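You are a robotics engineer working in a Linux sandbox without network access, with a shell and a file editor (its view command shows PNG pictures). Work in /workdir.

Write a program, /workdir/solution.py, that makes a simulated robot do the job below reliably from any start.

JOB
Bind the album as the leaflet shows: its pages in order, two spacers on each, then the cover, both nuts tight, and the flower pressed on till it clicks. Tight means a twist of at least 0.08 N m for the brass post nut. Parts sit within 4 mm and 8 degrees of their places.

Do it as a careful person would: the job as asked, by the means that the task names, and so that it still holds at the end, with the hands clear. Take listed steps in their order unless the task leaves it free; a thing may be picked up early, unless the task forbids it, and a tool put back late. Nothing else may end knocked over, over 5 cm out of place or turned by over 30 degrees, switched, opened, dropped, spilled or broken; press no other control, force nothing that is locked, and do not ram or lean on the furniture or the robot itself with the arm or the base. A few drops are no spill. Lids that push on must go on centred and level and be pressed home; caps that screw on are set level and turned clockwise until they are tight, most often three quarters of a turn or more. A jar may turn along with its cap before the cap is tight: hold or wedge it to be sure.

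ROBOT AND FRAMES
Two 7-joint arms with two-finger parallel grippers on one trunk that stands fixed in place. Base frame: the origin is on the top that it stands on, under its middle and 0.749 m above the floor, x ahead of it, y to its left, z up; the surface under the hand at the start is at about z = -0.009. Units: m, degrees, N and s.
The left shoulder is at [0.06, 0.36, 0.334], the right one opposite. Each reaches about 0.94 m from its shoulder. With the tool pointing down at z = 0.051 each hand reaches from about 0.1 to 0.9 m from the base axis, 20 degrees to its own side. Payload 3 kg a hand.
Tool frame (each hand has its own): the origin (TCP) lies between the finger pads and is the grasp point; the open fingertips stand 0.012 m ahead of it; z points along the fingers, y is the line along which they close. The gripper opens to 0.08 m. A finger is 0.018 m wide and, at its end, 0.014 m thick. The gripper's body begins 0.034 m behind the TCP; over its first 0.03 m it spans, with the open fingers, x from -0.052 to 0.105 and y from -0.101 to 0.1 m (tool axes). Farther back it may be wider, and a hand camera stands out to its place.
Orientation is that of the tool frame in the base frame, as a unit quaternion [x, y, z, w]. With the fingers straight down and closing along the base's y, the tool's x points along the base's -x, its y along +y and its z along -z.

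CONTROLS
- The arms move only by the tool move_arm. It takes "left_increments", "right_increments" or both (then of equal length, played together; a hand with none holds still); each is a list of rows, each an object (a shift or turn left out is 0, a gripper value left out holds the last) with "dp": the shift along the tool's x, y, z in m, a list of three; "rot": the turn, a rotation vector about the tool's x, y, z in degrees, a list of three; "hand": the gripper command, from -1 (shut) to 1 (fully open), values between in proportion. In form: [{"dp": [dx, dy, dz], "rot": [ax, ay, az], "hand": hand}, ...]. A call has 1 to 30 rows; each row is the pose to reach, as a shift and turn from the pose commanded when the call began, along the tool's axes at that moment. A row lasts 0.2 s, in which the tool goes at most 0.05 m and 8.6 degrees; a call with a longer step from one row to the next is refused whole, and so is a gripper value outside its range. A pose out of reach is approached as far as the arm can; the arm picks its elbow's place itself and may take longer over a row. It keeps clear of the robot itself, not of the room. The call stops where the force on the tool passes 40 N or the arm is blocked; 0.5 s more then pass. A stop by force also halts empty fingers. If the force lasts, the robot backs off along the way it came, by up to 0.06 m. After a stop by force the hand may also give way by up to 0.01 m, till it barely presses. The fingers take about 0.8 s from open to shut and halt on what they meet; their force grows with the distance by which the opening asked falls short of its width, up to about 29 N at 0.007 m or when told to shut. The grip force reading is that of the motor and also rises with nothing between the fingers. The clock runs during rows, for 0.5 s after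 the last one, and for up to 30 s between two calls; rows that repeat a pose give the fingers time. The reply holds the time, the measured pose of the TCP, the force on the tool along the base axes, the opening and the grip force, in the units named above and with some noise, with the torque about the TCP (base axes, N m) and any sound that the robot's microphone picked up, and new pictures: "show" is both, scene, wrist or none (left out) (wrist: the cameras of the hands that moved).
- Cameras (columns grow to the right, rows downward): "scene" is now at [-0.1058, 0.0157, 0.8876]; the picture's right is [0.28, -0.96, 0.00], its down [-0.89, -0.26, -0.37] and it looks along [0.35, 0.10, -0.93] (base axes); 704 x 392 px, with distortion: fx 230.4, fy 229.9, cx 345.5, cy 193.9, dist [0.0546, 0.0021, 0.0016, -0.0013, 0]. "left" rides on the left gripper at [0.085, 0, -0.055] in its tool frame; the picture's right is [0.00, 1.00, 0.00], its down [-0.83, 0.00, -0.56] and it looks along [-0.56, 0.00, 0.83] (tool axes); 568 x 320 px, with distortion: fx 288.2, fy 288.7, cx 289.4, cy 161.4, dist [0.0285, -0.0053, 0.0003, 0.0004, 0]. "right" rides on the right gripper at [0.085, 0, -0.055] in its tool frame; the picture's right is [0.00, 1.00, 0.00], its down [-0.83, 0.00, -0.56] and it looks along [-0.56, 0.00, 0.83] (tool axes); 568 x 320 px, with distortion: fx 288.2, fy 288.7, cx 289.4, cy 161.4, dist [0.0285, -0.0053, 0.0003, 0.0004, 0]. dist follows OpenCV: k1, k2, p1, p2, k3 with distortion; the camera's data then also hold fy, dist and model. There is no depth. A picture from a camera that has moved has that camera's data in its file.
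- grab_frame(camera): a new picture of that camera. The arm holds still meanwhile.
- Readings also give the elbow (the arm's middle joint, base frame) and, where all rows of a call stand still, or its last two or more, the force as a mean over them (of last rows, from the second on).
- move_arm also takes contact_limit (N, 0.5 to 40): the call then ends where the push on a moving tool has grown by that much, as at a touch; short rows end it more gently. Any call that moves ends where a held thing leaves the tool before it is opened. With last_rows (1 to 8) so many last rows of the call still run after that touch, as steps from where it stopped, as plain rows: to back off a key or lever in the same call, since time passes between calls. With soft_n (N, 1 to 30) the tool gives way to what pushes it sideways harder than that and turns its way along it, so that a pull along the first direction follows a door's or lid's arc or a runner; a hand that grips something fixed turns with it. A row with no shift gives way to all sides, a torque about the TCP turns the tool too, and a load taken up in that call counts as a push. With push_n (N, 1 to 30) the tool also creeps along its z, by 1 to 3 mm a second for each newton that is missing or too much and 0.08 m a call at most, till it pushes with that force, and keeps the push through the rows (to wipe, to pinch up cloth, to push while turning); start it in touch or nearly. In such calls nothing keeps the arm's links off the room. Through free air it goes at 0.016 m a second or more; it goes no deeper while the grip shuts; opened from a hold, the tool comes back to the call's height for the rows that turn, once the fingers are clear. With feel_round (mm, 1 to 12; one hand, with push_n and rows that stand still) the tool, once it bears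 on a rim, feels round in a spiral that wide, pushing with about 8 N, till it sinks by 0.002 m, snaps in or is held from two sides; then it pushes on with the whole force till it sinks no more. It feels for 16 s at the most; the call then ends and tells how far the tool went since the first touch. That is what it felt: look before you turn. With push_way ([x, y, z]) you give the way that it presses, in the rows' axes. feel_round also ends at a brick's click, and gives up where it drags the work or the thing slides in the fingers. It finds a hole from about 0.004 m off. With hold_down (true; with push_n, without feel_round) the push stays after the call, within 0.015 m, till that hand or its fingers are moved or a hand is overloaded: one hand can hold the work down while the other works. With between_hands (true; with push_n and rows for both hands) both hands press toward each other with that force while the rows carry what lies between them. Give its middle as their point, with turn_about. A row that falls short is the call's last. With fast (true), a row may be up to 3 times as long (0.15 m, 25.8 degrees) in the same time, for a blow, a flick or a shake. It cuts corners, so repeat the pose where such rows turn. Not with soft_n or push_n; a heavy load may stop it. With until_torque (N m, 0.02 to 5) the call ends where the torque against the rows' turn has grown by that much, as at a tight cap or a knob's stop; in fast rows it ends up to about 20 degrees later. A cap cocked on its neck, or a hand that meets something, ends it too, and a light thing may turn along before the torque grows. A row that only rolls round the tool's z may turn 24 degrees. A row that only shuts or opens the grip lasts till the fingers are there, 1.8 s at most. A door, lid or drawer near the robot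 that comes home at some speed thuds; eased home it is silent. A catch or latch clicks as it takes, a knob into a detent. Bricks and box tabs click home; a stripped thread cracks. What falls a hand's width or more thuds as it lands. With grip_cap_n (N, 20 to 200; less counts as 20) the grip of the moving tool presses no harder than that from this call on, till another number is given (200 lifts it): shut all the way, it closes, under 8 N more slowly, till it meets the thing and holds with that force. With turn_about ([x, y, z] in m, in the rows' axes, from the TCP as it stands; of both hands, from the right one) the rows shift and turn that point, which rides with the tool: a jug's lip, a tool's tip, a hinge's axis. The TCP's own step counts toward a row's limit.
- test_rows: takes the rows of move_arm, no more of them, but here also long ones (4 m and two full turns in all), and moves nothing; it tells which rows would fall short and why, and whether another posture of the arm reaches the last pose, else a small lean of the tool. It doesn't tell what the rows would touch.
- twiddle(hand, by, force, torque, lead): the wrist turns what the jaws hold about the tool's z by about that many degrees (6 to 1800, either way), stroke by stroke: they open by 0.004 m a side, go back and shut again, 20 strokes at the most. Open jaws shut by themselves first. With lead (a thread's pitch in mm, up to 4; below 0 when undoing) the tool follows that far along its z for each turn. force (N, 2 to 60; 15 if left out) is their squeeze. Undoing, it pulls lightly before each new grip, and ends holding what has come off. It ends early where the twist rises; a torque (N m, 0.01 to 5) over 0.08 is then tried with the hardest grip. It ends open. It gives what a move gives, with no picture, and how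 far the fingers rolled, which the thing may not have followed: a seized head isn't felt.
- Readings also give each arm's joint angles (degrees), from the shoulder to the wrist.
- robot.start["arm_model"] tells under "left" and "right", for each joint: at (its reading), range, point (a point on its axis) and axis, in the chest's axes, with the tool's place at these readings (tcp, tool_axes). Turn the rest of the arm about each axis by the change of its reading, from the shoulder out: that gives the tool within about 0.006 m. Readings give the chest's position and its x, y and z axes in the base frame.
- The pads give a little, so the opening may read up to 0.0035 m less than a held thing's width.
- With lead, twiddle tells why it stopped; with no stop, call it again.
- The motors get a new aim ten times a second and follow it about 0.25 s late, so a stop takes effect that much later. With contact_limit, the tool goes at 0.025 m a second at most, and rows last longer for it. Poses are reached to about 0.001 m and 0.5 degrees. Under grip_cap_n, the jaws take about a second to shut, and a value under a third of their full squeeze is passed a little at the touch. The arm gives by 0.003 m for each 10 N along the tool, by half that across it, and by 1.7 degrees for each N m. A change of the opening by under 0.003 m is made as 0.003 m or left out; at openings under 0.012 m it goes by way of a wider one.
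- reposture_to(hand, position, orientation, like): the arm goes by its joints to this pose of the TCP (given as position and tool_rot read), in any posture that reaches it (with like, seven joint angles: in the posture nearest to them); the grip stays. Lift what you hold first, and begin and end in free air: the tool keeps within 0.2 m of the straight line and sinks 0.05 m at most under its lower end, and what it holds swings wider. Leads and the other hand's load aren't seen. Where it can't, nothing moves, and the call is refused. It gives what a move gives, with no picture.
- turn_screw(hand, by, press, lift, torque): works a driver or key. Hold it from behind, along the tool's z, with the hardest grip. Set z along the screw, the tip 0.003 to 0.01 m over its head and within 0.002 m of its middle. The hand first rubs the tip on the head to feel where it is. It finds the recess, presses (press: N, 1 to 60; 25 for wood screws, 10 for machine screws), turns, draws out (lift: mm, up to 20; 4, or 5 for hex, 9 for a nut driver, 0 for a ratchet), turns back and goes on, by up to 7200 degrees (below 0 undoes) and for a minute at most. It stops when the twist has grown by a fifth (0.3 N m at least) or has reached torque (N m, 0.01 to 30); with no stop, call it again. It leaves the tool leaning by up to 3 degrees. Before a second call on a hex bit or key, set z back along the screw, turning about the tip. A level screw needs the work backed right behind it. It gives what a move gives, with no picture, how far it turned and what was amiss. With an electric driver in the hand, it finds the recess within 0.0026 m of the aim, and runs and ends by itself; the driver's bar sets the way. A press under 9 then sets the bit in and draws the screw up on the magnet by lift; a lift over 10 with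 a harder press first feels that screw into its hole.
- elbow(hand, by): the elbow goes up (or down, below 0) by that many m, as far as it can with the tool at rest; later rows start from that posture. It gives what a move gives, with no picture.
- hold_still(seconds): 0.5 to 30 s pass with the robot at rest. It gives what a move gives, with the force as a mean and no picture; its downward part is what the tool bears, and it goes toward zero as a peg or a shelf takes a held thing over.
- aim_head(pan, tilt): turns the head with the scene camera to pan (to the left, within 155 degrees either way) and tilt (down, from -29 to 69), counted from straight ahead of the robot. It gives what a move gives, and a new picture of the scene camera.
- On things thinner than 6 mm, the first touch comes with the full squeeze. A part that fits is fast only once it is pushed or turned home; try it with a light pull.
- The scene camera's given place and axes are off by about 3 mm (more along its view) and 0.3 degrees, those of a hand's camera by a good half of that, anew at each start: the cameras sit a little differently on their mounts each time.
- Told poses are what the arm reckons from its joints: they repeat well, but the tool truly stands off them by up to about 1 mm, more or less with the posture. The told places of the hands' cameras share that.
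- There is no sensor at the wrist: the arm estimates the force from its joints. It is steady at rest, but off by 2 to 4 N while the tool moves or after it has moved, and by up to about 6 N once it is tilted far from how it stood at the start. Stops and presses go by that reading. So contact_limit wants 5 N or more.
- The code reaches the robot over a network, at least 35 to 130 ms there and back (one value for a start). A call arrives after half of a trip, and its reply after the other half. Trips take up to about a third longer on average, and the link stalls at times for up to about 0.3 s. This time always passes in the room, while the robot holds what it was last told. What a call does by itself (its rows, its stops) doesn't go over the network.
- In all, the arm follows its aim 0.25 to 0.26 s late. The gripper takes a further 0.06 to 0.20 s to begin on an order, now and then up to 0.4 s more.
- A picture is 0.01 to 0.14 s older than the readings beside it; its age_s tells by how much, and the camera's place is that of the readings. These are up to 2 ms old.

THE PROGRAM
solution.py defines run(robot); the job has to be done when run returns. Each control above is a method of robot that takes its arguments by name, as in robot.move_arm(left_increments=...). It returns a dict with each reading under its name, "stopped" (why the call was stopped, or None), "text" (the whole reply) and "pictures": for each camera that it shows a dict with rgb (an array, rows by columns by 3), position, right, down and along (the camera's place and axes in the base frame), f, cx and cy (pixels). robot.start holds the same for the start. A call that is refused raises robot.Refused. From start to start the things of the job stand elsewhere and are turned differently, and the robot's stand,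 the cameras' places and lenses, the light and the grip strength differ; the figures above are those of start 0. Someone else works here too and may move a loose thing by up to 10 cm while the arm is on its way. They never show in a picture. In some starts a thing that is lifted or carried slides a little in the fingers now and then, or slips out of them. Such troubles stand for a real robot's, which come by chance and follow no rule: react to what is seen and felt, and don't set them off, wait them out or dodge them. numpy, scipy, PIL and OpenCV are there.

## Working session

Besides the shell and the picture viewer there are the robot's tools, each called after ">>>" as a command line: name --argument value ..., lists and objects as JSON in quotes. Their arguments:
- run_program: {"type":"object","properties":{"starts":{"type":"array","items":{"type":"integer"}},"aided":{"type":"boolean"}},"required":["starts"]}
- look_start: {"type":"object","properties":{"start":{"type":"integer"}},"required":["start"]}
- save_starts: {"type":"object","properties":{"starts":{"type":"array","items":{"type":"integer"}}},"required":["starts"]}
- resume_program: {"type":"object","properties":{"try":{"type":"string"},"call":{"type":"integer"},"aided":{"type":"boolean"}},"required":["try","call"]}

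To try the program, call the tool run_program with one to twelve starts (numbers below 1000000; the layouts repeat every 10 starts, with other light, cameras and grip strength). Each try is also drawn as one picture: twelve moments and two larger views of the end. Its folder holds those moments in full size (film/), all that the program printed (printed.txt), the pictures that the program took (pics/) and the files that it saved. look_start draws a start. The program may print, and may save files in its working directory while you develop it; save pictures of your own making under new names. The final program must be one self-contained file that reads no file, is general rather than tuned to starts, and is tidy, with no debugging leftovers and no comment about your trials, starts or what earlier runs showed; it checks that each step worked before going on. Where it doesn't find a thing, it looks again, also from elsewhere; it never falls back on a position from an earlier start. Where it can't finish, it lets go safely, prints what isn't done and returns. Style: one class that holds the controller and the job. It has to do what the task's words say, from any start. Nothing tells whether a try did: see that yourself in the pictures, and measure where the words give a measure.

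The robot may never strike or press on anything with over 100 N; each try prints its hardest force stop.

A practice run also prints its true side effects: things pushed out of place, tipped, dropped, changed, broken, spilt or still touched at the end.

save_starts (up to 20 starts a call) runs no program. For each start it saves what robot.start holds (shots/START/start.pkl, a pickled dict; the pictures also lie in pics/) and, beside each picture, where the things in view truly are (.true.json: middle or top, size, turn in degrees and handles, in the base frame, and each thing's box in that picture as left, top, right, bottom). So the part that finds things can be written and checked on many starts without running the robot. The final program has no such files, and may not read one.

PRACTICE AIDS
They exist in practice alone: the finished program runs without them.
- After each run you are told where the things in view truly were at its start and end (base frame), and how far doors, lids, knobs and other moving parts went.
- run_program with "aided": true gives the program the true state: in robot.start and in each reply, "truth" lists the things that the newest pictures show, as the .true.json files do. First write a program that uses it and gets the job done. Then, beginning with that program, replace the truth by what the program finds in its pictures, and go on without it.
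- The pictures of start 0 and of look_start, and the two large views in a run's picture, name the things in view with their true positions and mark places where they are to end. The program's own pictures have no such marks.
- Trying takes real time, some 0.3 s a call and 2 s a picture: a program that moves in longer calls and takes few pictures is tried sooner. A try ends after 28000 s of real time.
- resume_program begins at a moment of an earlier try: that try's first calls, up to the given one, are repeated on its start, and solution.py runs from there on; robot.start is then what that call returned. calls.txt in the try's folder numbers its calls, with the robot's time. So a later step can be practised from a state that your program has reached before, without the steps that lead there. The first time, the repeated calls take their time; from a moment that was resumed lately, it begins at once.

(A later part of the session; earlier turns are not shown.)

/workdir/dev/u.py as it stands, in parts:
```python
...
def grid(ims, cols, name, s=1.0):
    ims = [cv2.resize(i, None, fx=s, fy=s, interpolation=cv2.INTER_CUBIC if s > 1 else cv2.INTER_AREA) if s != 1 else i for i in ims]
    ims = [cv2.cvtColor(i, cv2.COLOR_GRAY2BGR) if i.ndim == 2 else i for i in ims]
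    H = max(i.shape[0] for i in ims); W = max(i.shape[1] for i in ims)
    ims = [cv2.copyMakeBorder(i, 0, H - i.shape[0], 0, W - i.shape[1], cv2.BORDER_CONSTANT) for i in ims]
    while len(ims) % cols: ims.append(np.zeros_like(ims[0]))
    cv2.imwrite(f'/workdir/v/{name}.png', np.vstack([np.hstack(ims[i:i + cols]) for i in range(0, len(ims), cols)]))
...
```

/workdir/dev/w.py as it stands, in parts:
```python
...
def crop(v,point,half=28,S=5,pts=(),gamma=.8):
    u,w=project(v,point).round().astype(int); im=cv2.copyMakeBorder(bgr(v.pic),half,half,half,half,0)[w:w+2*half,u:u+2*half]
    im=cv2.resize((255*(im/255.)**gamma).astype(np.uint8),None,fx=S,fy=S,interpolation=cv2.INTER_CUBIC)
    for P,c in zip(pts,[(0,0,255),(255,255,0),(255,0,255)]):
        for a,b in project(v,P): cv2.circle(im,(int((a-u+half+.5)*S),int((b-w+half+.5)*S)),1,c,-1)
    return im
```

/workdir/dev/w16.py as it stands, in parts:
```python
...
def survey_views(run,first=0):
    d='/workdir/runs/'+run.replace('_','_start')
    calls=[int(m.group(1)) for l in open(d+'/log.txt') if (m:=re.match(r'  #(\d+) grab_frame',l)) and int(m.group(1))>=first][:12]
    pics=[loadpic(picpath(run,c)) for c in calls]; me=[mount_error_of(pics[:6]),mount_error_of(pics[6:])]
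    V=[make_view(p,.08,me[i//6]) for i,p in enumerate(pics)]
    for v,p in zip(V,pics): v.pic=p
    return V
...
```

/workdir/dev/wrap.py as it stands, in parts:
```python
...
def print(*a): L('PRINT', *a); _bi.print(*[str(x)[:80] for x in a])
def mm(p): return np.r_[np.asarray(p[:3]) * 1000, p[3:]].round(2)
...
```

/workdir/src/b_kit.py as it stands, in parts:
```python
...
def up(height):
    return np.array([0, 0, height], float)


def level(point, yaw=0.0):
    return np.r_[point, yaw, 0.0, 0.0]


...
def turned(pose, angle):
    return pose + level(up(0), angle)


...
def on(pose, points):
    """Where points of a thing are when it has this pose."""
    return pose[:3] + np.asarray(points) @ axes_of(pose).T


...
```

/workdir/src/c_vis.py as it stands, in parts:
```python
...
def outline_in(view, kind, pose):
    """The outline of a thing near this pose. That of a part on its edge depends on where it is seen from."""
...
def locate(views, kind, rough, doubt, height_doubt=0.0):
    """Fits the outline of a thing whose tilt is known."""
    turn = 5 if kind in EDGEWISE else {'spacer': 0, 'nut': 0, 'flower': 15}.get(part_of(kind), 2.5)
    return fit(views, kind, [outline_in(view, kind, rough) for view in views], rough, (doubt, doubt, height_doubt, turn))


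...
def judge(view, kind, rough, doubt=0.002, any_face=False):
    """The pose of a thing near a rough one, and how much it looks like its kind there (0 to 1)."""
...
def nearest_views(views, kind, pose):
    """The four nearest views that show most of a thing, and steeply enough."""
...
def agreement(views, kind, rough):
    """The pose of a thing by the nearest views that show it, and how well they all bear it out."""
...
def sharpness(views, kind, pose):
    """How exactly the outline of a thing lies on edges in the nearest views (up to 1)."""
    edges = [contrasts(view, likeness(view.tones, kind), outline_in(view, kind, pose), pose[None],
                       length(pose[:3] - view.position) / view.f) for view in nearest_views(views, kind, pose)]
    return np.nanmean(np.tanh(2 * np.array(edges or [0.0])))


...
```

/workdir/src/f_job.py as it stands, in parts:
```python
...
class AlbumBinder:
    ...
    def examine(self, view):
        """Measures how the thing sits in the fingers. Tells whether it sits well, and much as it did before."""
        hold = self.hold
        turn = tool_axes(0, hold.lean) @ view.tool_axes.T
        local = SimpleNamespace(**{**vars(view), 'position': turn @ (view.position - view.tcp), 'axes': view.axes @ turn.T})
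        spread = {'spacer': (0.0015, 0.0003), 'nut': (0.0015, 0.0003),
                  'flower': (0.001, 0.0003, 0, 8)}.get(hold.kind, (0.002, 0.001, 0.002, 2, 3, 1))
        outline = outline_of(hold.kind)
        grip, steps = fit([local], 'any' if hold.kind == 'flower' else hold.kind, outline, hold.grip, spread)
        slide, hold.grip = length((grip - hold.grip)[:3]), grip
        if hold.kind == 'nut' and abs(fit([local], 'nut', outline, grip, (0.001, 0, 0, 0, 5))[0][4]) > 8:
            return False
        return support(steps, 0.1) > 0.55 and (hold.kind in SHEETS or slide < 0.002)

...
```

```bash
cd /workdir; for s in 50 58 53; do echo == $s; grep -E "^(PRINT|TIP_OVER|RESULT|PICK|SURVEY cpu|Trace)|thing (edge|upt|flower|nut)" runs/024_start$s/log.txt | sed 's/  */ /g; s/table.*//' | cut -c1-150 | awk '/RESULT staged/{p=1} p' | head -70; done
```

```text
== 50
RESULT staged 281
SURVEY cpu 67.1 
 thing upturned nut [211.47 -94.9 -3.35 0. 0. 0. ] 0.98
 thing edgewise nut [ 176.13 -160.49 -3.35 1.62 0. 0. ] 0.96
TIP_OVER edgewise nut [call 311 t 541.4 cpu 219]
PICK left edgewise nut turn 0 lean 0 [ 176.13 -160.49 -3.35 1.62 0. 0. ] cost 0.00 [call 311 t 541.4 cpu 219]
SURVEY cpu 65.9 
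 thing upturned nut [211.37 -94.91 -3.3 0. 0. 0. ] 0.98
 thing upturned nut [ 188.51 -167.54 -3.3 0. 0. 0. ] 0.98
TIP_OVER upturned nut [call 360 t 640.3 cpu 287]
PICK right upturned nut turn 0 lean -30 [211.37 -94.91 -3.3 240. 0. 0. ] cost 0.60 [call 360 t 640.3 cpu 288]
TIP_OVER edgewise nut [call 379 t 705.6 cpu 288]
PICK left edgewise nut turn 0 lean -15 [200. -90.38 -3.35 60. 0. 0. ] cost 1.41 [call 379 t 705.6 cpu 288]
SURVEY cpu 69.5 
 thing nut [204.47 -96.39 -3.3 0. 0. 0. ] 1.00
 thing upturned nut [ 188.54 -167.45 -3.3 0. 0. 0. ] 0.98
TIP_OVER upturned nut [call 431 t 786.4 cpu 360]
PICK left upturned nut turn 0 lean -30 [ 188.54 -167.45 -3.3 270. 0. 0. ] cost 1.08 [call 431 t 786.4 cpu 361]
TIP_OVER edgewise nut [call 451 t 847.2 cpu 361]
PICK left edgewise nut turn 0 lean 0 [ 175. -165.38 -3.35 0. 0. 0. ] cost 0.00 [call 451 t 847.2 cpu 361]
SURVEY cpu 69.2 
 thing nut [204.23 -96.47 -3.39 0. 0. 0. ] 1.00
 thing nut [ 184.19 -166.43 -3.39 0. 0. 0. ] 1.00
SURVEY cpu 70.3 
 thing nut [204.22 -96.47 -3.39 0. 0. 0. ] 1.00
 thing nut [ 184.2 -166.33 -3.39 0. 0. 0. ] 1.00
PICK right spacer turn 0 lean 28 [255.38 166.75 9.08 255. 0. 0. ] cost 2.35 [call 527 t 982.7 cpu 527]
PRINT Trouble with the far spacer on the pink page: the spacer is no longer where it was
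SURVEY cpu 71.4 
 thing nut [204.28 -96.42 -3.39 0. 0. 0. ] 1.00
 thing nut [ 184.09 -166.39 -3.39 0. 0. 0. ] 1.00
PICK left spacer turn 0 lean 46 [255.36 167.13 7.86 330. 0. 0. ] cost 2.60 [call 562 t 1064.9 cpu 610]
PICK right spacer turn 0 lean 0 [ 450.13 -223.02 -3.39 285. 0. 0. ] cost 0.00 [call 581 t 1124.9 cpu 617]
PICK right spacer turn 0 lean 0 [175.18 -23.09 -3.39 225. 0. 0. ] cost 0.00 [call 611 t 1170.2 cpu 621]
SURVEY cpu 69.4 
 thing nut [204.27 -96.49 -3.39 0. 0. 0. ] 1.00
 thing nut [ 184.14 -166.4 -3.39 0. 0. 0. ] 1.00
== 58
RESULT staged 220
SURVEY cpu 90.2 
 thing edgewise nut [ 554.77 -503.09 -9.79 61.03 0. 0. ] 0.98
 thing upturned nut [ 322.28 -615.84 -9.79 0. 0. 0. ] 0.98
TIP_OVER edgewise nut [call 250 t 431.5 cpu 181]
PICK right edgewise nut turn 0 lean 0 [ 554.77 -503.09 -9.79 61.03 0. 0. ] cost 0.00 [call 250 t 431.5 cpu 181]
SURVEY cpu 85.7 
 thing nut [ 546.01 -515.39 -9.75 0. 0. 0. ] 1.00
 thing nut [ 22.9 -188.96 -9.75 0. 0. 0. ] 0.73
PICK left spacer turn 0 lean 15 [ 346.58 -120.26 3.51 270. 0. 0. ] cost 2.25 [call 296 t 524.4 cpu 274]
PRINT Trouble with stock: the spacer slipped out of the fingers
SURVEY cpu 95.3 
 thing nut [ 546.42 -515.45 -9.75 0. 0. 0. ] 1.00
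 thing upturned nut [ 322.17 -615.96 -9.75 0. 0. 0. ] 0.97
 thing edgewise flower [ 369.56 -133.89 -9.75 27.85 0. 0. ] 0.75
TIP_OVER edgewise flower [call 344 t 617.5 cpu 371]
PRINT Trouble with stock: no edgewise flower is within reach
SURVEY cpu 85.0 
 thing nut [ 545.99 -515.28 -9.75 0. 0. 0. ] 1.00
 thing edgewise flower [ 336.77 -155.35 3.08 1.45 0. 0. ] 0.76
 thing nut [ 22.06 -189.12 -9.75 0. 0. 0. ] 0.74
TIP_OVER edgewise flower [call 381 t 689.9 cpu 456]
PRINT Trouble with stock: no edgewise flower is within reach
SURVEY cpu 84.6 
 thing nut [ 545.58 -515.31 -9.75 0. 0. 0. ] 1.00
 thing upturned nut [ 322.54 -616.11 -9.75 0. 0. 0. ] 0.97
 thing edgewise flower [ 338.65 -132.63 -9.75 -4.68 0. 0. ] 0.78
TIP_OVER edgewise flower [call 415 t 761.3 cpu 541]
PRINT Trouble with stock: no edgewise flower is within reach
SURVEY cpu 83.9 
 thing nut [ 544.97 -514.95 -9.75 0. 0. 0. ] 1.00
 thing upturned nut [ 322.77 -616.26 -9.75 0. 0. 0. ] 0.98
 thing edgewise flower [ -74.75 -666.87 -9.75 4.14 0. 0. ] 0.83
TIP_OVER edgewise flower [call 453 t 838.9 cpu 625]
PICK right edgewise flower turn 0 lean 0 [ -74.75 -666.87 -9.75 4.14 0. 0. ] cost 0.38 [call 453 t 838.9 cpu 625]
PRINT Trouble with stock: the edgewise flower is no longer where it was
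SURVEY cpu 83.2 
 thing nut [ 545.62 -514.97 -9.75 0. 0. 0. ] 1.00
 thing upturned nut [ 322.82 -616.19 -9.75 0. 0. 0. ] 0.98
 thing edgewise flower [ -74.01 -667.19 -9.75 4.1 0. 0. ] 0.77
TIP_OVER edgewise flower [call 496 t 922.9 cpu 709]
PICK right edgewise flower turn 0 lean -15 [ -74.01 -667.19 -9.75 4.1 0. 0. ] cost 0.90 [call 496 t 922.9 cpu 709]
PRINT Trouble with stock: the edgewise flower is no longer where it was
SURVEY cpu 69.8 
 thing nut [ 544.82 -515.23 -9.75 0. 0. 0. ] 1.00
 thing upturned nut [ 322.49 -616.23 -9.75 0. 0. 0. ] 0.97
 thing upturned flower [-103.22 -690.3 -9.75 -1.69 0. 0. ] 0.83
TIP_OVER upturned nut [call 540 t 1013.1 cpu 779]
PICK right upturned nut turn 0 lean -30 [ 322.49 -616.23 -9.75 105. 0. 0. ] cost 1.19 [call 540 t 1013.1 cpu 780]
TIP_OVER edgewise nut [call 560 t 1078.1 cpu 780]
PICK right edgewise nut turn 0 lean 0 [ 325. -601.35 -9.7 30. 0. 0. ] cost 0.00 [call 560 t 1078.1 cpu 780]
SURVEY cpu 71.1 
 thing nut [ 342.52 -606.45 -9.75 0. 0. 0. ] 1.00
 thing nut [ 545.4 -515.88 -9.75 0. 0. 0. ] 1.00
 thing upturned flower [-104.77 -690.56 -9.75 -1.03 0. 0. ] 0.83
TIP_OVER upturned flower [call 618 t 1159.0 cpu 853]
PICK right upturned flower turn 0 lean 0 [-104.77 -690.56 -9.75 -1.03 0. 0. ] cost 0.79 [call 618 t 1159.0 cpu 854]
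PRINT Trouble with stock: the upturned flower is no longer where it was
SURVEY cpu 67.2 
 thing nut [ 342.78 -606.46 -9.75 0. 0. 0. ] 1.00
 thing nut [ 545.74 -515.75 -9.75 0. 0. 0. ] 1.00
 thing upturned flower [-102.43 -689.22 -9.75 -1.24 0. 0. ] 0.77
TIP_OVER upturned flower [call 663 t 1250.7 cpu 921]
PICK right upturned flower turn 0 lean -15 [-102.43 -689.22 -9.75 298.76 0. 0. ] cost 1.95 [call 663 t 1250.7 cpu 922]
PRINT Trouble with stock: the upturned flower is no longer where it was
SURVEY cpu 94.4 
 thing nut [ 545.73 -515.23 -9.75 0. 0. 0. ] 1.00
 thing nut [ 342.11 -606.25 -9.75 0. 0. 0. ] 1.00
SURVEY cpu 88.8 
 thing nut [ 545.6 -515.33 -9.75 0. 0. 0. ] 1.00
== 53
RESULT staged 277
SURVEY cpu 83.6 
 thing upturned nut [319.64 -50.77 -8.69 0. 0. 0. ] 0.98
 thing edgewise nut [ 199.24 -155.62 -8.69 -25.66 0. 0. ] 0.98
 thing upturned flower [142.34 -23.96 -1.02 -2.83 0. 0. ] 0.88
TIP_OVER edgewise nut [call 307 t 513.1 cpu 170]
PICK left edgewise nut turn 0 lean 0 [ 199.24 -155.62 -8.69 -25.66 0. 0. ] cost 0.00 [call 307 t 513.1 cpu 170]
SURVEY cpu 79.5 
 thing upturned nut [319.71 -51.01 -8.64 0. 0. 0. ] 0.98
 thing upturned nut [ 216.85 -157.13 -8.64 0. 0. 0. ] 0.98
 thing edgewise flower [374.39 275.61 -8.64 83.2 0. 0. ] 0.86
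TIP_OVER edgewise flower [call 356 t 610.3 cpu 252]
PRINT Trouble with stock: no edgewise flower is within reach
SURVEY cpu 89.7 
 thing upturned nut [319.64 -50.85 -8.64 0. 0. 0. ] 0.98
 thing upturned nut [ 216.86 -157.34 -8.64 0. 0. 0. ] 0.98
 thing upturned flower [142.46 -23.82 -1.33 -3.48 0. 0. ] 0.83
TIP_OVER upturned nut [call 386 t 674.0 cpu 341]
PICK right upturned nut turn 0 lean -30 [ 216.86 -157.34 -8.64 225. 0. 0. ] cost 0.94 [call 386 t 674.0 cpu 343]
TIP_OVER edgewise nut [call 405 t 737.5 cpu 343]
PICK left edgewise nut turn 0 lean 0 [ 200. -126.18 -8.69 30. 0. 0. ] cost 0.00 [call 405 t 737.5 cpu 343]
SURVEY cpu 89.6 
 thing nut [ 217.74 -158.9 -8.64 0. 0. 0. ] 1.00
 thing upturned nut [319.85 -51.07 -8.64 0. 0. 0. ] 0.98
 thing upturned flower [142.51 -23.93 -1.31 -3.65 0. 0. ] 0.80
TIP_OVER upturned nut [call 461 t 818.2 cpu 435]
PICK right upturned nut turn 0 lean -30 [319.85 -51.07 -8.64 180. 0. 0. ] cost 1.34 [call 461 t 818.2 cpu 436]
TIP_OVER edgewise nut [call 480 t 883.3 cpu 436]
PICK right edgewise nut turn 0 lean 0 [350. -76.18 -8.69 150. 0. 0. ] cost 0.00 [call 480 t 883.3 cpu 436]
SURVEY cpu 83.8 
 thing nut [333.51 -69.89 -8.74 0. 0. 0. ] 1.00
 thing nut [ 217.38 -159.1 -8.74 0. 0. 0. ] 1.00
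 thing upturned flower [142.58 -24.02 -1.12 -3.67 0. 0. ] 0.85
TIP_OVER upturned flower [call 530 t 951.5 cpu 522]
PICK right upturned flower turn 0 lean -30 [142.58 -24.02 -1.12 236.33 0. 0. ] cost 0.66 [call 530 t 951.5 cpu 522]
PRINT Trouble with stock: the upturned flower is no longer where it was
SURVEY cpu 77.5 
 thing nut [333.95 -69.93 -8.74 0. 0. 0. ] 1.00
 thing nut [ 217.65 -159.1 -8.74 0. 0. 0. ] 1.00
 thing upturned flower [142.7 -23.99 -1.29 -3.87 0. 0. ] 0.90
TIP_OVER upturned flower [call 574 t 1041.7 cpu 600]
PICK left upturned flower turn 0 lean -30 [142.7 -23.99 -1.29 116.13 0. 0. ] cost 0.56 [call 574 t 1041.7 cpu 600]
PRINT Trouble with stock: the upturned flower is no longer where it was
SURVEY cpu 72.6 
 thing nut [333.89 -70.01 -8.74 0. 0. 0. ] 1.00
 thing nut [ 217.64 -159.35 -8.74 0. 0. 0. ] 1.00
 thing upturned flower [142.7 -23.95 -1.44 -3.63 0. 0. ] 0.84
TIP_OVER upturned flower [call 614 t 1126.0 cpu 673]
PICK right upturned flower turn 0 lean -30 [142.7 -23.95 -1.44 236.37 0. 0. ] cost 0.67 [call 614 t 1126.0 cpu 673]
PRINT Trouble with stock: the upturned flower is no longer where it was
SURVEY cpu 64.7 
 thing nut [334.02 -70.46 -8.74 0. 0. 0. ] 1.00
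 thing nut [ 217.61 -159.37 -8.74 0. 0. 0. ] 1.00
 thing upturned flower [143.05 -24.32 -1.72 -4.15 0. 0. ] 0.79
TIP_OVER upturned flower [call 662 t 1221.4 cpu 738]
PICK left upturned flower turn 0 lean -30 [143.05 -24.32 -1.72 115.85 0. 0. ] cost 0.56 [call 662 t 1221.4 cpu 738]
PRINT Trouble with stock: the upturned flower is no longer where it was
SURVEY cpu 65.2 
 thing nut [333.89 -70.31 -8.74 0. 0. 0. ] 1.00
 thing nut [ 217.34 -159.3 -8.74 0. 0. 0. ] 1.00
 thing upturned flower [373.65 267.78 1.98 -23.78 0. 0. ] 0.73
TIP_OVER upturned flower [call 710 t 1316.3 cpu 804]
PICK right upturned flower turn 0 lean -30 [373.65 267.78 1.98 156.22 0. 0. ] cost 2.62 [call 710 t 1316.3 cpu 804]
PRINT Trouble with stock: the upturned flower is no longer where it was
SURVEY cpu 60.8 
 thing nut [ 217.79 -158.05 -8.74 0. 0. 0. ] 1.00
 thing nut [334.33 -70.44 -8.74 0. 0. 0. ] 1.00
 thing upturned flower [143.04 -24.31 -1.98 -4.55 0. 0. ] 0.72
TIP_OVER upturned flower [call 757 t 1413.3 cpu 865]
PICK left upturned flower turn 0 lean -30 [143.04 -24.31 -1.98 115.45 0. 0. ] cost 0.57 [call 757 t 1413.3 cpu 865]
```

```bash
cd /workdir/dev; cat w.py | head -70; echo ----; cat w16.py; echo ----; cat w20.py; echo ----; cat w24.py
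```

```text
import sys,time,glob,re,pickle
exec(''.join(open(f).read() for f in sorted(glob.glob('/workdir/src/[a-f]_*.py'))))
from u import picpath,gap_at,state,loadpic,bgr,grid
np.set_printoptions(suppress=True,linewidth=220,precision=3,legacy='1.25')
def mm(p): return np.r_[np.asarray(p[:3]) * 1000, p[3:]].round(2)
def mount(run):
    l=[l for l in open(f'/workdir/runs/{run.replace("_","_start")}/log.txt') if l.startswith('SURVEY cpu')][0]
    return {k:v/1000 for k,v in eval(l[l.index('{'):],{'array':np.array}).items()}
def getview(run,call):
    pic=loadpic(picpath(run,call)); h,g=gap_at(run,call); v=make_view(pic,g,mount(run)[h]); v.pic=pic; v.hand=h; return v
def logged(run,what):
    out=[];n=0
    for l in open(f'/workdir/runs/{run.replace("_","_start")}/log.txt'):
        if m:=re.match(r'  #(\d+)',l): n=int(m.group(1))
        if l.startswith('   fit '+what):
            p=np.array(re.search(r'\[(.*?)\]',l).group(1).split(),float); p[:3]/=1000; p=np.pad(p,(0,6-len(p))); out.append((n,p))
    return out
def crop(v,point,half=28,S=5,pts=(),gamma=.8):
    u,w=project(v,point).round().astype(int); im=cv2.copyMakeBorder(bgr(v.pic),half,half,half,half,0)[w:w+2*half,u:u+2*half]
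    im=cv2.resize((255*(im/255.)**gamma).astype(np.uint8),None,fx=S,fy=S,interpolation=cv2.INTER_CUBIC)
    for P,c in zip(pts,[(0,0,255),(255,255,0),(255,0,255)]):
        for a,b in project(v,P): cv2.circle(im,(int((a-u+half+.5)*S),int((b-w+half+.5)*S)),1,c,-1)
    return im
----
from w import *
def survey_views(run,first=0):
    d='/workdir/runs/'+run.replace('_','_start')
    calls=[int(m.group(1)) for l in open(d+'/log.txt') if (m:=re.match(r'  #(\d+) grab_frame',l)) and int(m.group(1))>=first][:12]
    pics=[loadpic(picpath(run,c)) for c in calls]; me=[mount_error_of(pics[:6]),mount_error_of(pics[6:])]
    V=[make_view(p,.08,me[i//6]) for i,p in enumerate(pics)]
    for v,p in zip(V,pics): v.pic=p
    return V
if __name__=='__main__':
    V=survey_views('019_46'); ims=[]
    for P in (level((.3452,.2952,-.0096)),level((.220,.6318,-.0096))):
        for v in nearest_views(V,on(P,outline_of('spacer')[:,:3]*2)):
            p,s=judge(v,'spacer',P,.0007); f=ring_tone(v,raised(p,.008),.0053); print(s,f,ring_tone(v,raised(p,.008),.001)-f); ims.append(crop(v,P[:3],20,4))
    grid(ims,8,'a')
----
# offline listing of small parts for a survey: RUN:CALL[:setbacks]
from w16 import *
class R:
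    class Refused(Exception): pass
    start={}
def binder(run,call):
    d=AlbumBinder(R)
    try: vars(d).update(state(run,call))
    except ValueError: vars(d).update(state('022_'+run.split('_')[1],0))
    from w19 import things
    d.first_look=SimpleNamespace(views=survey_views(run,0),places=[p for k,p in things(run) if k in SMALL_PARTS]) if call else None
    return d
if __name__=='__main__':
  for a in sys.argv[1:]:
    run,call=a.split(':')[:2]; call=int(call); d=binder(run,call); d.setbacks=1; V=survey_views(run,call); d.things=[]; t=time.time()
    d.list_sheets(V); k=d.keep; allf=[]
    d.keep=lambda v,f,l:(allf.extend(f),k(v,f,l))
    d.list_small_parts(V)
    show=lambda t:f"{t.kind}({t.pose[0]*1000:.0f},{t.pose[1]*1000:.0f},{(t.pose[2]-d.table)*1000:.0f}){t.score:.2f}"
    print(a,'cpu %.0f'%(time.time()-t),'cands',len(allf),'missing',[d.missing(p) for p in SMALL_PARTS],'LISTED',*[show(t) for t in d.things if t.kind not in SHEETS and (t.score<.97 or t.kind not in SMALL_PARTS or t.pose[2]>d.table+.002)],
      '| REST',*[show(t) for t in sorted(allf,key=lambda t:-t.score) if .6<t.score<=1 and not any(t is x for x in d.things)][:6],flush=True)
----
from w20 import *
run,call,part,x,y=sys.argv[1:6]
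V=survey_views(run,int(call)); d=binder(run,0); P=level((float(x),float(y),d.table)); vs=nearest_views(V,part,P); ims=[]
for kind,turns in ((f'upturned {part}' if part!='spacer' else part,(0,15,30,45)),(f'edgewise {part}',range(0,180,30))):
    R=[(sharpness(V,kind,p:=locate(vs,kind,turned(P,t),.002)[0]),p) for t in turns]; print(kind,[f'{s:.2f}@{p[3]:.0f}' for s,p in R])
    p=max(R,key=lambda r:r[0])[1]
    for v in vs:
        o=outline_in(v,kind,p); pts=on(p,o[:,:3]); n=o[:,3:6]@axes_of(p).T; pts=pts-np.outer((np.sum(n*(v.position-pts),1)>0)*o[:,6],up(1))
        ims.append(crop(v,P[:3]+up(.005),20,4,[pts]))
grid(ims,8,'a')
```

```bash
cd /workdir; for s in 51; do echo == $s; grep -E "^(PRINT|TIP_OVER|RESULT|PICK|Trace)|thing (edge|upt|flower)" runs/024_start$s/log.txt | grep -v "nut" | sed 's/  */ /g; s/table.*//; s/ t [0-9.]* cpu.*//' | cut -c1-130 | head -90; done
```

```text
== 51
 thing flower [ 271.71 -464.78 -7.92 -16.56 0. 0. ] 1.00
PICK right spacer turn 0 lean 0 [ 446.75 -109.58 -7.92 0. 0. 0. ] cost 0.63 [call 37
PRINT Trouble with a: the spacer is no longer where it was
 thing flower [ 271.86 -464.72 -7.92 -16.52 0. 0. ] 1.00
PICK left pink turn 0 lean 0 [558.12 225.2 -7.92 153.92 0. 0. ] cost 0.00 [call 81
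PICK right flower turn 0 lean -30 [ 271.86 -464.72 -7.6 103.48 0. 0. ] cost 1.36 [call 108
PICK right spacer turn 0 lean -30 [252.46 53.21 -7.59 270. 0. 0. ] cost 1.06 [call 205
PICK left spacer turn 0 lean -30 [ 410.55 -174.14 -7.59 0. 0. 0. ] cost 3.44 [call 224
PICK left spacer turn 0 lean 0 [ 370.59 -163.2 -7.59 270. 0. 0. ] cost 1.43 [call 246
RESULT staged 260
 thing edgewise flower [320.22 -47.49 -7.59 4.59 0. 0. ] 0.77
TIP_OVER edgewise flower [call 338
PRINT Trouble with stock: no edgewise flower is within reach
 thing edgewise flower [314.2 -51.64 3.86 -3.34 0. 0. ] 0.73
TIP_OVER edgewise flower [call 446
PICK left edgewise flower turn 180 lean 28 [314.2 -51.64 3.86 -3.34 0. 0. ] cost 4.54 [call 446
PRINT Trouble with stock: the fingers met something above the edgewise flower
 thing edgewise flower [337.22 -51.67 7.29 -4.49 0. 0. ] 0.88
TIP_OVER edgewise flower [call 493
PRINT Trouble with stock: no edgewise flower is within reach
 thing edgewise flower [336.45 -70.56 3.85 178.4 0. 0. ] 0.87
TIP_OVER edgewise flower [call 532
PRINT Trouble with stock: no edgewise flower is within reach
 thing edgewise flower [ 174.16 -168.86 -7.49 93.36 0. 0. ] 0.72
TIP_OVER edgewise flower [call 650
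PICK left edgewise flower turn 0 lean 0 [ 174.16 -168.86 -7.49 93.36 0. 0. ] cost 1.66 [call 650
PRINT Trouble with stock: the edgewise flower is no longer where it was
PICK left spacer turn 0 lean 28 [352.44 -28.3 0.18 285. 0. 0. ] cost 2.36 [call 698
PRINT Trouble with stock: the fingers met something above the spacer
PICK right spacer turn 0 lean 52 [350.68 -12.21 2.08 105. 0. 0. ] cost 3.05 [call 752
PRINT Trouble with stock: the spacer is no longer where it was
 thing edgewise flower [317.2 -73.87 -7.49 157.13 0. 0. ] 0.80
TIP_OVER edgewise flower [call 831
PRINT Trouble with stock: no edgewise flower is within reach
 thing edgewise flower [318.25 -49.17 -7.49 159.04 0. 0. ] 0.80
TIP_OVER edgewise flower [call 860
PRINT Trouble with stock: no edgewise flower is within reach
 thing edgewise flower [336.49 -55.22 11.23 -3.76 0. 0. ] 0.82
TIP_OVER edgewise flower [call 896
PICK left edgewise flower turn 180 lean 56 [336.49 -55.22 11.23 -3.76 0. 0. ] cost 6.58 [call 896
PRINT Trouble with stock: the fingers met something above the edgewise flower
 thing edgewise flower [336.31 -61.79 1.9 -2.75 0. 0. ] 0.79
TIP_OVER edgewise flower [call 942
PRINT Trouble with stock: no edgewise flower is within reach
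PICK right spacer turn 0 lean 46 [340.61 -16.19 -0.07 75. 0. 0. ] cost 2.66 [call 980
PRINT Trouble with stock: the spacer is no longer where it was
 thing edgewise flower [317.43 -72.86 -7.49 157.74 0. 0. ] 0.80
TIP_OVER edgewise flower [call 1056
PRINT Trouble with stock: no edgewise flower is within reach
 thing edgewise flower [321.27 -48.09 -7.49 3.79 0. 0. ] 0.76
TIP_OVER edgewise flower [call 1086
PRINT Trouble with stock: no edgewise flower is within reach
 thing edgewise flower [337.54 -61.05 1.61 -4.5 0. 0. ] 0.80
TIP_OVER edgewise flower [call 1117
PRINT Trouble with stock: no edgewise flower is within reach
PICK left spacer turn 0 lean 0 [ 278.69 -198.63 -7.49 285. 0. 0. ] cost 0.00 [call 1150
PICK left spacer turn 0 lean 0 [ 140.05 -148.27 -7.5 255. 0. 0. ] cost 0.00 [call 1176
PRINT Trouble with the near spacer on the pink page: it is not in its place
 thing flower [ 175.35 -175.42 -7.5 -22.29 0. 0. ] 0.94
PICK right spacer turn 0 lean 0 [238.36 117.33 -7.5 165. 0. 0. ] cost 0.00 [call 1237
 thing flower [ 175.14 -175.77 -7.55 -21.52 0. 0. ] 0.94
```

```bash
cd /workdir/dev; cat > w26.py <<'E'
from w20 import *
ims=[]
for run,call,x,y,t in (('024_50',281,.149,-.163,-.0033),('024_58',220,.398,-.594,-.0098),('024_53',277,.142,-.024,-.0087),('024_51',260,.174,-.169,-.0075),('024_51',800,.174,-.169,-.0075)):
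    V=survey_views(run,call); P=level((x,y,t)); vs=nearest_views(V,'flower',P)
    kind='edgewise flower'
    R=[(sharpness(V,kind,p:=locate(vs,kind,turned(P,t),.002,.002)[0]),p) for t in range(0,180,30)]; p=max(R,key=lambda r:r[0])[1]
    print(run,len(vs),[f'{s:.2f}@{p[3]:.0f}' for s,p in R],mm(p), 'flat %.2f'%sharpness(V,'upturned flower',locate(vs,'upturned flower',P,.002,.002)[0]), 'agree',agreement(V,kind,p)[1], [round(judge(v,'flower',P,any_face=True)[1],2) for v in vs])
    for v in (vs+vs)[:4]:
        o=outline_in(v,kind,p); ims.append(crop(v,P[:3]+up(.012),20,4)); ims.append(crop(v,P[:3]+up(.012),20,4,[on(p,o[:,:3])]))
grid(ims,8,'a')
E
OMP_NUM_THREADS=1 python w26.py
```

```text
024_50 3 ['0.43@10', '0.47@34', '0.47@34', '0.47@35', '0.25@106', '0.26@118'] [ 148.96 -163.09   -1.05   33.77    0.      0.  ] flat 0.30 agree 0.7765192222264078 [0.65, 0.71, 0.69]
024_58 2 ['0.51@51', '0.58@60', '0.58@60', '0.50@61', '0.50@61', '0.12@153'] [ 391.68 -598.37    4.54   60.12    0.      0.  ] flat 0.24 agree 0.7150472216308117 [0.0, 0.42]
024_53 4 ['0.29@-17', '0.31@29', '0.42@67', '0.46@113', '0.46@111', '0.46@109'] [142.19 -24.44 -12.75 111.31   0.     0.  ] flat 0.56 agree 0.7783165782690048 [0.96, 1.0, 1.0, 0.9]
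024_51 3 ['0.26@37', '0.25@38', '0.37@96', '0.37@95', '0.37@96', '0.42@91'] [ 177.02 -168.91    5.83   90.83    0.      0.  ] flat 0.16 agree 0.6284977323479123 [0.71, 0.65, 0.52]
024_51 3 ['0.24@45', '0.27@38', '0.35@95', '0.35@96', '0.44@93', '0.44@93'] [ 176.89 -168.37    4.55   93.09    0.      0.  ] flat 0.17 agree 0.7103367918067508 [0.69, 0.62, 0.54]
```

View /workdir/v/a.png

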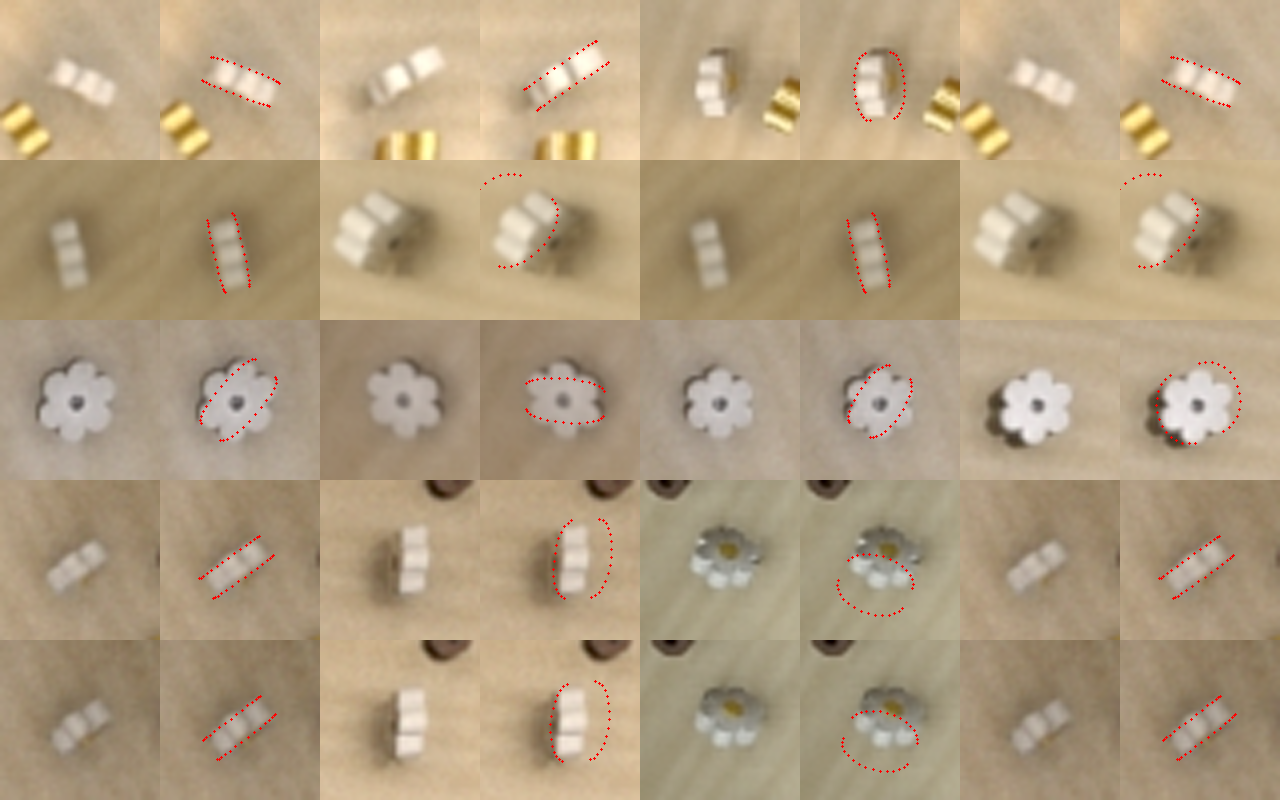

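```bash
cd /workdir; W=170 ./lg 024_51 698 722 | grep -v "thing\|rep \|grab_frame"; echo; W=170 ./lg 024_51 752 765 | grep -v "thing\|rep "; echo; W=170 ./lg 024_51 980 992 | grep -v "thing\|rep "; echo;  W=170 ./lg 024_50 527 537 | grep -v "thing\|rep "; grep "thing spacer" runs/024_start51/log.txt | awk '{gsub(/[\[\]]/," "); if ($3>300 && $3<390 && $4>-70 && $4<20) print $3,$4,$5,$NF}' | tr '\n' ';'
```

```text
SURVEY cpu 79.9 table -0.0074923048454132645 board [342.46 -65.01 -7.49 -94.31 0. 0. ] {left: array([-0.69, 0.28, -1.09]), right: array([ 0.33, 1.13, -0.48])}
PICK left spacer turn 0 lean 28 [352.44 -28.3 0.18 285. 0. 0. ] cost 2.36 [call 698 t 1314.1 cpu 1036]
 #701 left {n: 1, hand: -0.4} t 1350.9 [361. -59.7 107.3] F [-1.3, 0.6, 0.2] T 0.05 gap 0.0256 q [ 70 29 -13 112 -2 66 -17] 
 fit spacer [351.63 -28.14 0.18 285. 0. 0. ] d [-0.81 0.16 -0. 0. 0. 0. ] sup 0.90/0.33 vis 1.00 med 0.23
 fit spacer [351.62 -28.14 0.18 285. 0. 0. ] d [-0. -0. 0. 0. 0. 0.] sup 0.87/0.33 vis 1.00 med 0.23
 #703 left {n: 3, dp: [0.5, -1.0, 69.1]} t 1352.3 [351.1 -28.7 47. ] F [-1.2, -1.0, 1.7] T 0.0 gap 0.0256 q [ 68 32 -13 119 -3 57 -17] 
 fit spacer [351.57 -27.89 4.64 285. 0. 0. ] d [-0.06 0.25 4.47 0. 0. 0. ] sup 0.98/0.52 vis 1.00 med 0.44
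 fit spacer [351.67 -27.86 4.64 285. 0. 0. ] d [0.11 0.03 0. 0. 0. 0. ] sup 0.97/0.70 vis 1.00 med 0.59
 #705 left {cl: 9, n: 6, dp: [-10.2, 0.7, 20.7]} t 1354.3 [352.8 -28.8 33.2] F [0.7, -2.2, 1.4] T -0.1 gap 0.0258 q [ 68 34 -12 118 -2 55 -17] STOP stopped in row 6 the f
 #706 left {n: 4, dp: [14.1, 0.0, -26.5]} t 1355.8 [351.6 -27.3 63.4] F [-0.4, -1.2, 0.5] T 0.04 gap 0.0256 q [ 68 30 -12 119 -3 58 -17] 
 #707 left {n: 3, dp: [-1.6, 0.6, -50.8]} t 1357.0 [358.6 -51.9 107. ] F [-0.9, 0.0, 0.1] T 0.05 gap 0.0256 q [ 68 28 -12 114 -4 66 -17] 
SURVEY begins
 #711 left {n: 1, hand: 1.0} t 1365.7 [240.7 671.7 379.8] F [-0.5, 0.3, 0.9] T -0.01 gap 0.0796 q [-58 -36 -2 145 -1 70 1] 

SURVEY cpu 73.8 table -0.0074923048454132645 board [342.46 -65.01 -7.49 -94.31 0. 0. ] {left: array([-0.57, 0.3 , -1.14]), right: array([ 0.35, 1.08, -0.5 ])}
PICK right spacer turn 0 lean 52 [350.68 -12.21 2.08 105. 0. 0. ] cost 3.05 [call 752 t 1419.2 cpu 1117]
 #757 right {n: 1, hand: -0.4} t 1459.9 [329.6 65.5 107.4] F [0.8, -1.9, 0.4] T 0.03 gap 0.026 q [ 89 39 -23 104 -17 82 -31] 
 #758 grab_frame right
 fit spacer [351.45 -13.92 2.08 105. 0. 0. ] d [ 0.77 -1.7 -0. 0. 0. 0. ] sup 1.00/0.90 vis 1.00 med 0.52
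 fit spacer [351.44 -13.91 2.08 105. 0. 0. ] d [-0. 0.01 0. 0. 0. 0. ] sup 1.00/0.90 vis 1.00 med 0.52
 #759 right {n: 4, dp: [1.7, -0.4, 98.3]} t 1461.7 [349.7 -5.7 50.6] F [-0.4, 7.7, 5.8] T 0.13 gap 0.0251 q [ 87 39 -24 116 -19 69 -30] 
 #760 grab_frame right
 fit spacer [350.99 -12.09 7.02 105. 0. 0. ] d [-0.45 1.82 4.94 0. 0. 0. ] sup 0.63/0.53 vis 1.00 med 0.46
 fit spacer [356.23 -12.55 7.02 105. 0. 0. ] d [ 5.23 -0.47 0. 0. 0. 0. ] sup 0.43/0.20 vis 1.00 med 0.04
PRINT Trouble with stock: the spacer is no longer where it was
 #761 right {n: 4, dp: [23.7, 0.1, -18.4]} t 1463.3 [350.6 -10.7 78.1] F [0.1, -2.6, -0.3] T -0.22 gap 0.026 q [ 87 35 -25 118 -20 72 -30] 
 #762 right {n: 3, dp: [-1.1, -0.3, -49.4]} t 1464.5 [340.3 27.9 107.6] F [0.5, -1.8, -0.6] T -0.04 gap 0.026 q [ 88 35 -24 112 -19 78 -31] 
SURVEY begins
 #765 left {n: 1, hand: 1.0} t 1471.3 [240. 671.4 380. ] F [0.3, 2.6, 0.5] T 0.07 gap 0.0796 q [-58 -36 -2 146 -1 70 1] 

SURVEY cpu 87.2 table -0.0074923048454132645 board [342.46 -65.01 -7.49 -94.31 0. 0. ] {left: array([-1.08, 0.24, -0.76]), right: array([ 0.41, 1.12, -0.49])}
PICK right spacer turn 0 lean 46 [340.61 -16.19 -0.07 75. 0. 0. ] cost 2.66 [call 980 t 1887.9 cpu 1703]
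 #983 right {n: 1, hand: -0.4} t 1924.4 [357.2 47.4 107.4] F [-0.1, -1.0, 0.1] T -0.07 gap 0.0258 q [ 72 39 -15 99 -4 88 -17] 
 #984 grab_frame right
 fit spacer [339.88 -17.12 -0.07 75. 0. 0. ] d [-0.73 -0.93 -0. 0. 0. 0. ] sup 1.00/0.30 vis 1.00 med 0.35
 fit spacer [339.88 -17.12 -0.07 75. 0. 0. ] d [ 0. -0. 0. 0. 0. 0.] sup 1.00/0.30 vis 1.00 med 0.35
 #985 right {n: 4, dp: [0.6, 0.0, 88.8]} t 1926.0 [344.1 -2.6 57. ] F [7.2, 22.6, 22.5] T -0.63 gap 0.0258 q [ 70 37 -14 111 -4 76 -17] 
 #986 grab_frame right
 fit spacer [340.02 -16.31 4.8 75. 0. 0. ] d [0.14 0.81 4.87 0. 0. 0. ] sup 0.65/0.25 vis 1.00 med 0.30
 fit spacer [339.86 -16.54 4.8 75. 0. 0. ] d [-0.16 -0.24 0. 0. 0. 0. ] sup 0.53/0.03 vis 1.00 med 0.11
PRINT Trouble with stock: the spacer is no longer where it was
 #987 right {n: 3, dp: [21.3, 0.5, -21.1]} t 1927.4 [341.1 -12.8 77.3] F [0.6, 5.2, 3.2] T -0.34 gap 0.0258 q [ 71 34 -15 114 -6 77 -17] 
 #988 right {n: 3, dp: [-0.2, -0.6, -43.5]} t 1928.6 [349.1 15.4 106.2] F [0.7, 0.4, -0.8] T -0.15 gap 0.0258 q [ 72 34 -16 107 -5 84 -17] 
SURVEY begins
 #991 left {n: 1, hand: 1.0} t 1935.1 [240. 672.1 379.8] F [-0.2, 1.1, -0.7] T 0.02 gap 0.08 q [-58 -36 -1 145 -1 70 1] 

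SURVEY cpu 70.3 table -0.003392304845413262 board [255.64 134.62 -3.39 -83.84 0. 0. ] {left: array([ 1.72, 0.85, -2.81]), right: array([-0.55, -1.06, -0.1 ])}
ADD spacer [-52. 26. 11.2] [call 527 t 982.7 cpu 524]
PICK right spacer turn 0 lean 28 [255.38 166.75 9.08 255. 0. 0. ] cost 2.35 [call 527 t 982.7 cpu 527]
 #530 right {n: 1, hand: -0.4} t 1022.5 [247.3 137. 111.3] F [-2.5, -0.7, 0.4] T -0.24 gap 0.0257 q [ 61 20 5 146 -12 -14 -177] 
 #531 grab_frame right
 fit spacer [258.33 163.77 9.08 255. 0. 0. ] d [ 2.94 -2.98 0. 0. 0. 0. ] sup 0.63/0.27 vis 1.00 med 0.18
 fit spacer [258.28 163.78 9.08 255. 0. 0. ] d [-0.04 0.02 0. 0. 0. 0. ] sup 0.63/0.27 vis 1.00 med 0.19
PRINT Trouble with the far spacer on the pink page: the spacer is no longer where it was
ADD spacer [-52. 26. 11.2] [call 531 t 1022.5 cpu 527]
SURVEY begins
 #534 left {n: 1, hand: 1.0} t 1031.7 [239.8 671.6 379.8] F [0.2, 0.4, -1.0] T 0.17 gap 0.0801 q [-57 -36 -2 146 -1 70 1] 
 #536 grab_frame left
351.51 -32.81 2.91 1.00;351.46 -32.7 2.58 1.00;351.49 -32.57 2.15 1.00;351.18 -33.2 3.55 1.00;352.64 -28.6 1.76 1.00;352.74 -28.63 0.64 1.00;352.75 -28.27 1.18 1.00;352.08 -28.33 0.06 1.00;352.44 -28.3 0.18 1.00;350.68 -12.21 2.08 0.89;353.03 -17. 0.22 0.94;355.07 -16.78 -7.49 0.94;353.92 -17.1 -0.28 0.94;354.34 -16.82 -0.71 0.94;341.48 -16.61 0.62 0.99;340.61 -16.19 -0.07 1.00;342.75 -17.82 0.14 0.88;343.37 -17.83 1.07 0.87;343.59 -17.92 1.39 0.87;343.11 -18.09 0.15 0.88;343.58 -17.84 -0.71 0.88;343.8 -17.29 0.5 0.85;343.87 -18.52 0.63 0.80;
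```

```bash
cd /workdir; C=3 S=0.85 ./pp 024_51 702 704 758 760 986 024_50 531
```

```text
(no output)
```

View /workdir/v/a.png

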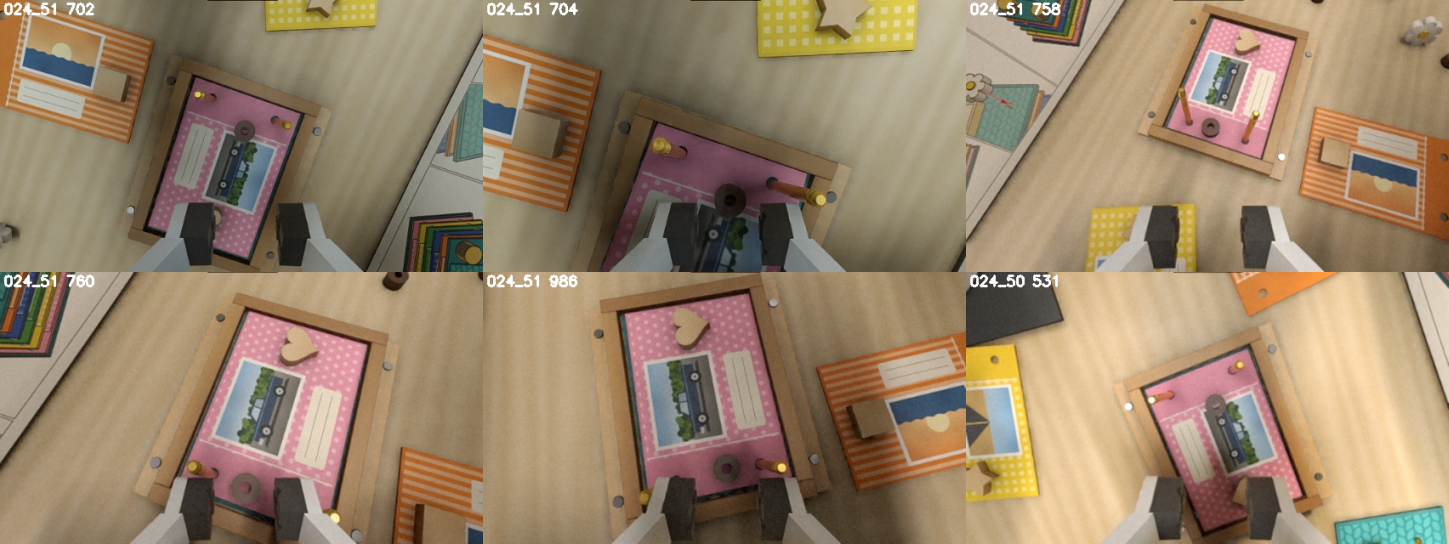

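```bash
cd /workdir; for d in runs/01[4-9]* runs/02[0-2]*; do [ -f $d/log.txt ] && grep -H "slipped\|has slid" $d/log.txt | sed 's/runs.//; s/.log.txt:PRINT Trouble with//; s/ out of the fingers//; s/ in the fingers//' | awk -F: '{print substr($1,1,11) $NF}'; done | grep -E "spacer|nut|flower" | sort | uniq -c | tr '\n' ';' ; echo; ls -d runs/01[4-9]* runs/02[0-2]* | wc -l; grep -n -B12 "spacer slipped" runs/022_start58/log.txt | cut -c1-200 | tail -16
```

```text
      1 015_start30 the spacer has slid;      2 015_start38 the spacer has slid;      1 015_start39 the flower slipped;      1 015_start39 the spacer slipped;      1 022_start50 the nut has slid;      1 022_start51 the spacer has slid;      1 022_start51 the spacer slipped;      1 022_start52 the nut has slid;      1 022_start53 the spacer has slid;      1 022_start53 the spacer slipped;      2 022_start54 the spacer has slid;      1 022_start54 the spacer slipped;      1 022_start55 the spacer has slid;      1 022_start55 the spacer slipped;      1 022_start58 the spacer slipped;      1 022_start59 the spacer slipped;
38
117-  #73 grab_frame left
118-   fit spacer [ 230.5  -199.14   -9.7   270.      0.      0.  ] d [0.29 0.03 0.   0.   0.   0.  ] sup 1.00/1.00 vis 1.00 med 1.44
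119-  #74 move_arm left {'contact_limit': 9, 'n': 7, 'dp': [-0.0, 0.1, 27.2], 'rot': [-0.2, 0.1, 0.3]} t 148.5 [ 230.  -198.5    6.7] F [1.1, 2.1, 0.4] T 0.01 gap 0.0262 q [ 72  39   1 117  -1  25 -16
120-  #75 move_arm left {'contact_limit': 7, 'n': 11, 'dp': [-0.7, 0.5, 10.9], 'rot': [-0.0, -0.2, -0.2]} t 150.8 [ 230.7 -198.8    2.5] F [-0.4, 1.9, -0.3] T -0.1 gap 0.0262 q [ 72  39   1 116  -1  2
121-  #76 move_arm left {'n': 1, 'dp': [-0.3, -0.2, -1.1], 'rot': [-0.0, -0.2, -0.2]} t 151.6 [ 229.5 -198.7    3.4] F [-0.8, -0.3, -2.8] T -0.11 gap 0.0262 q [ 72  39   1 117  -1  24 -16]  
122-  #77 move_arm left {'n': 1, 'hand': -1.0} t 152.6 [ 229.5 -198.6    3.3] F [-0.8, 0.0, -2.5] T -0.13 gap 0.0147 q [ 72  39   1 117  -1  24 -16]  
123-  #78 grab_frame left
124-EXAMINE  [call 78 t 152.6 cpu 94]
125-   fit spacer [  0.56   0.   -13.2    0.     0.     0.  ] d [0.56 0.   0.   0.   0.   0.  ] sup 1.00/1.00 vis 0.47 med 1.07
126-   examine -> True
127-  #79 move_arm left {'n': 6, 'dp': [0.1, -0.0, -101.9], 'rot': [0.0, 0.0, 0.0]} t 154.6 [ 229.8 -198.7  105.4] F [-0.1, -0.5, -0.7] T -0.11 gap 0.0147 q [ 71  26   2 120  -2  34 -16]  
128-  #80 reposture_to left {} t 159.4 [366.5 -98.8 105. ] F [-0.9, -0.6, -2.4] T -0.11 gap 0.0 q [  52   22    4  127   -3   32 -183] TEXT stopped (left hand): the held thing left the tool; the comma
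129:PRINT Trouble with the far spacer on the pink page: the spacer slipped out of the fingers
```

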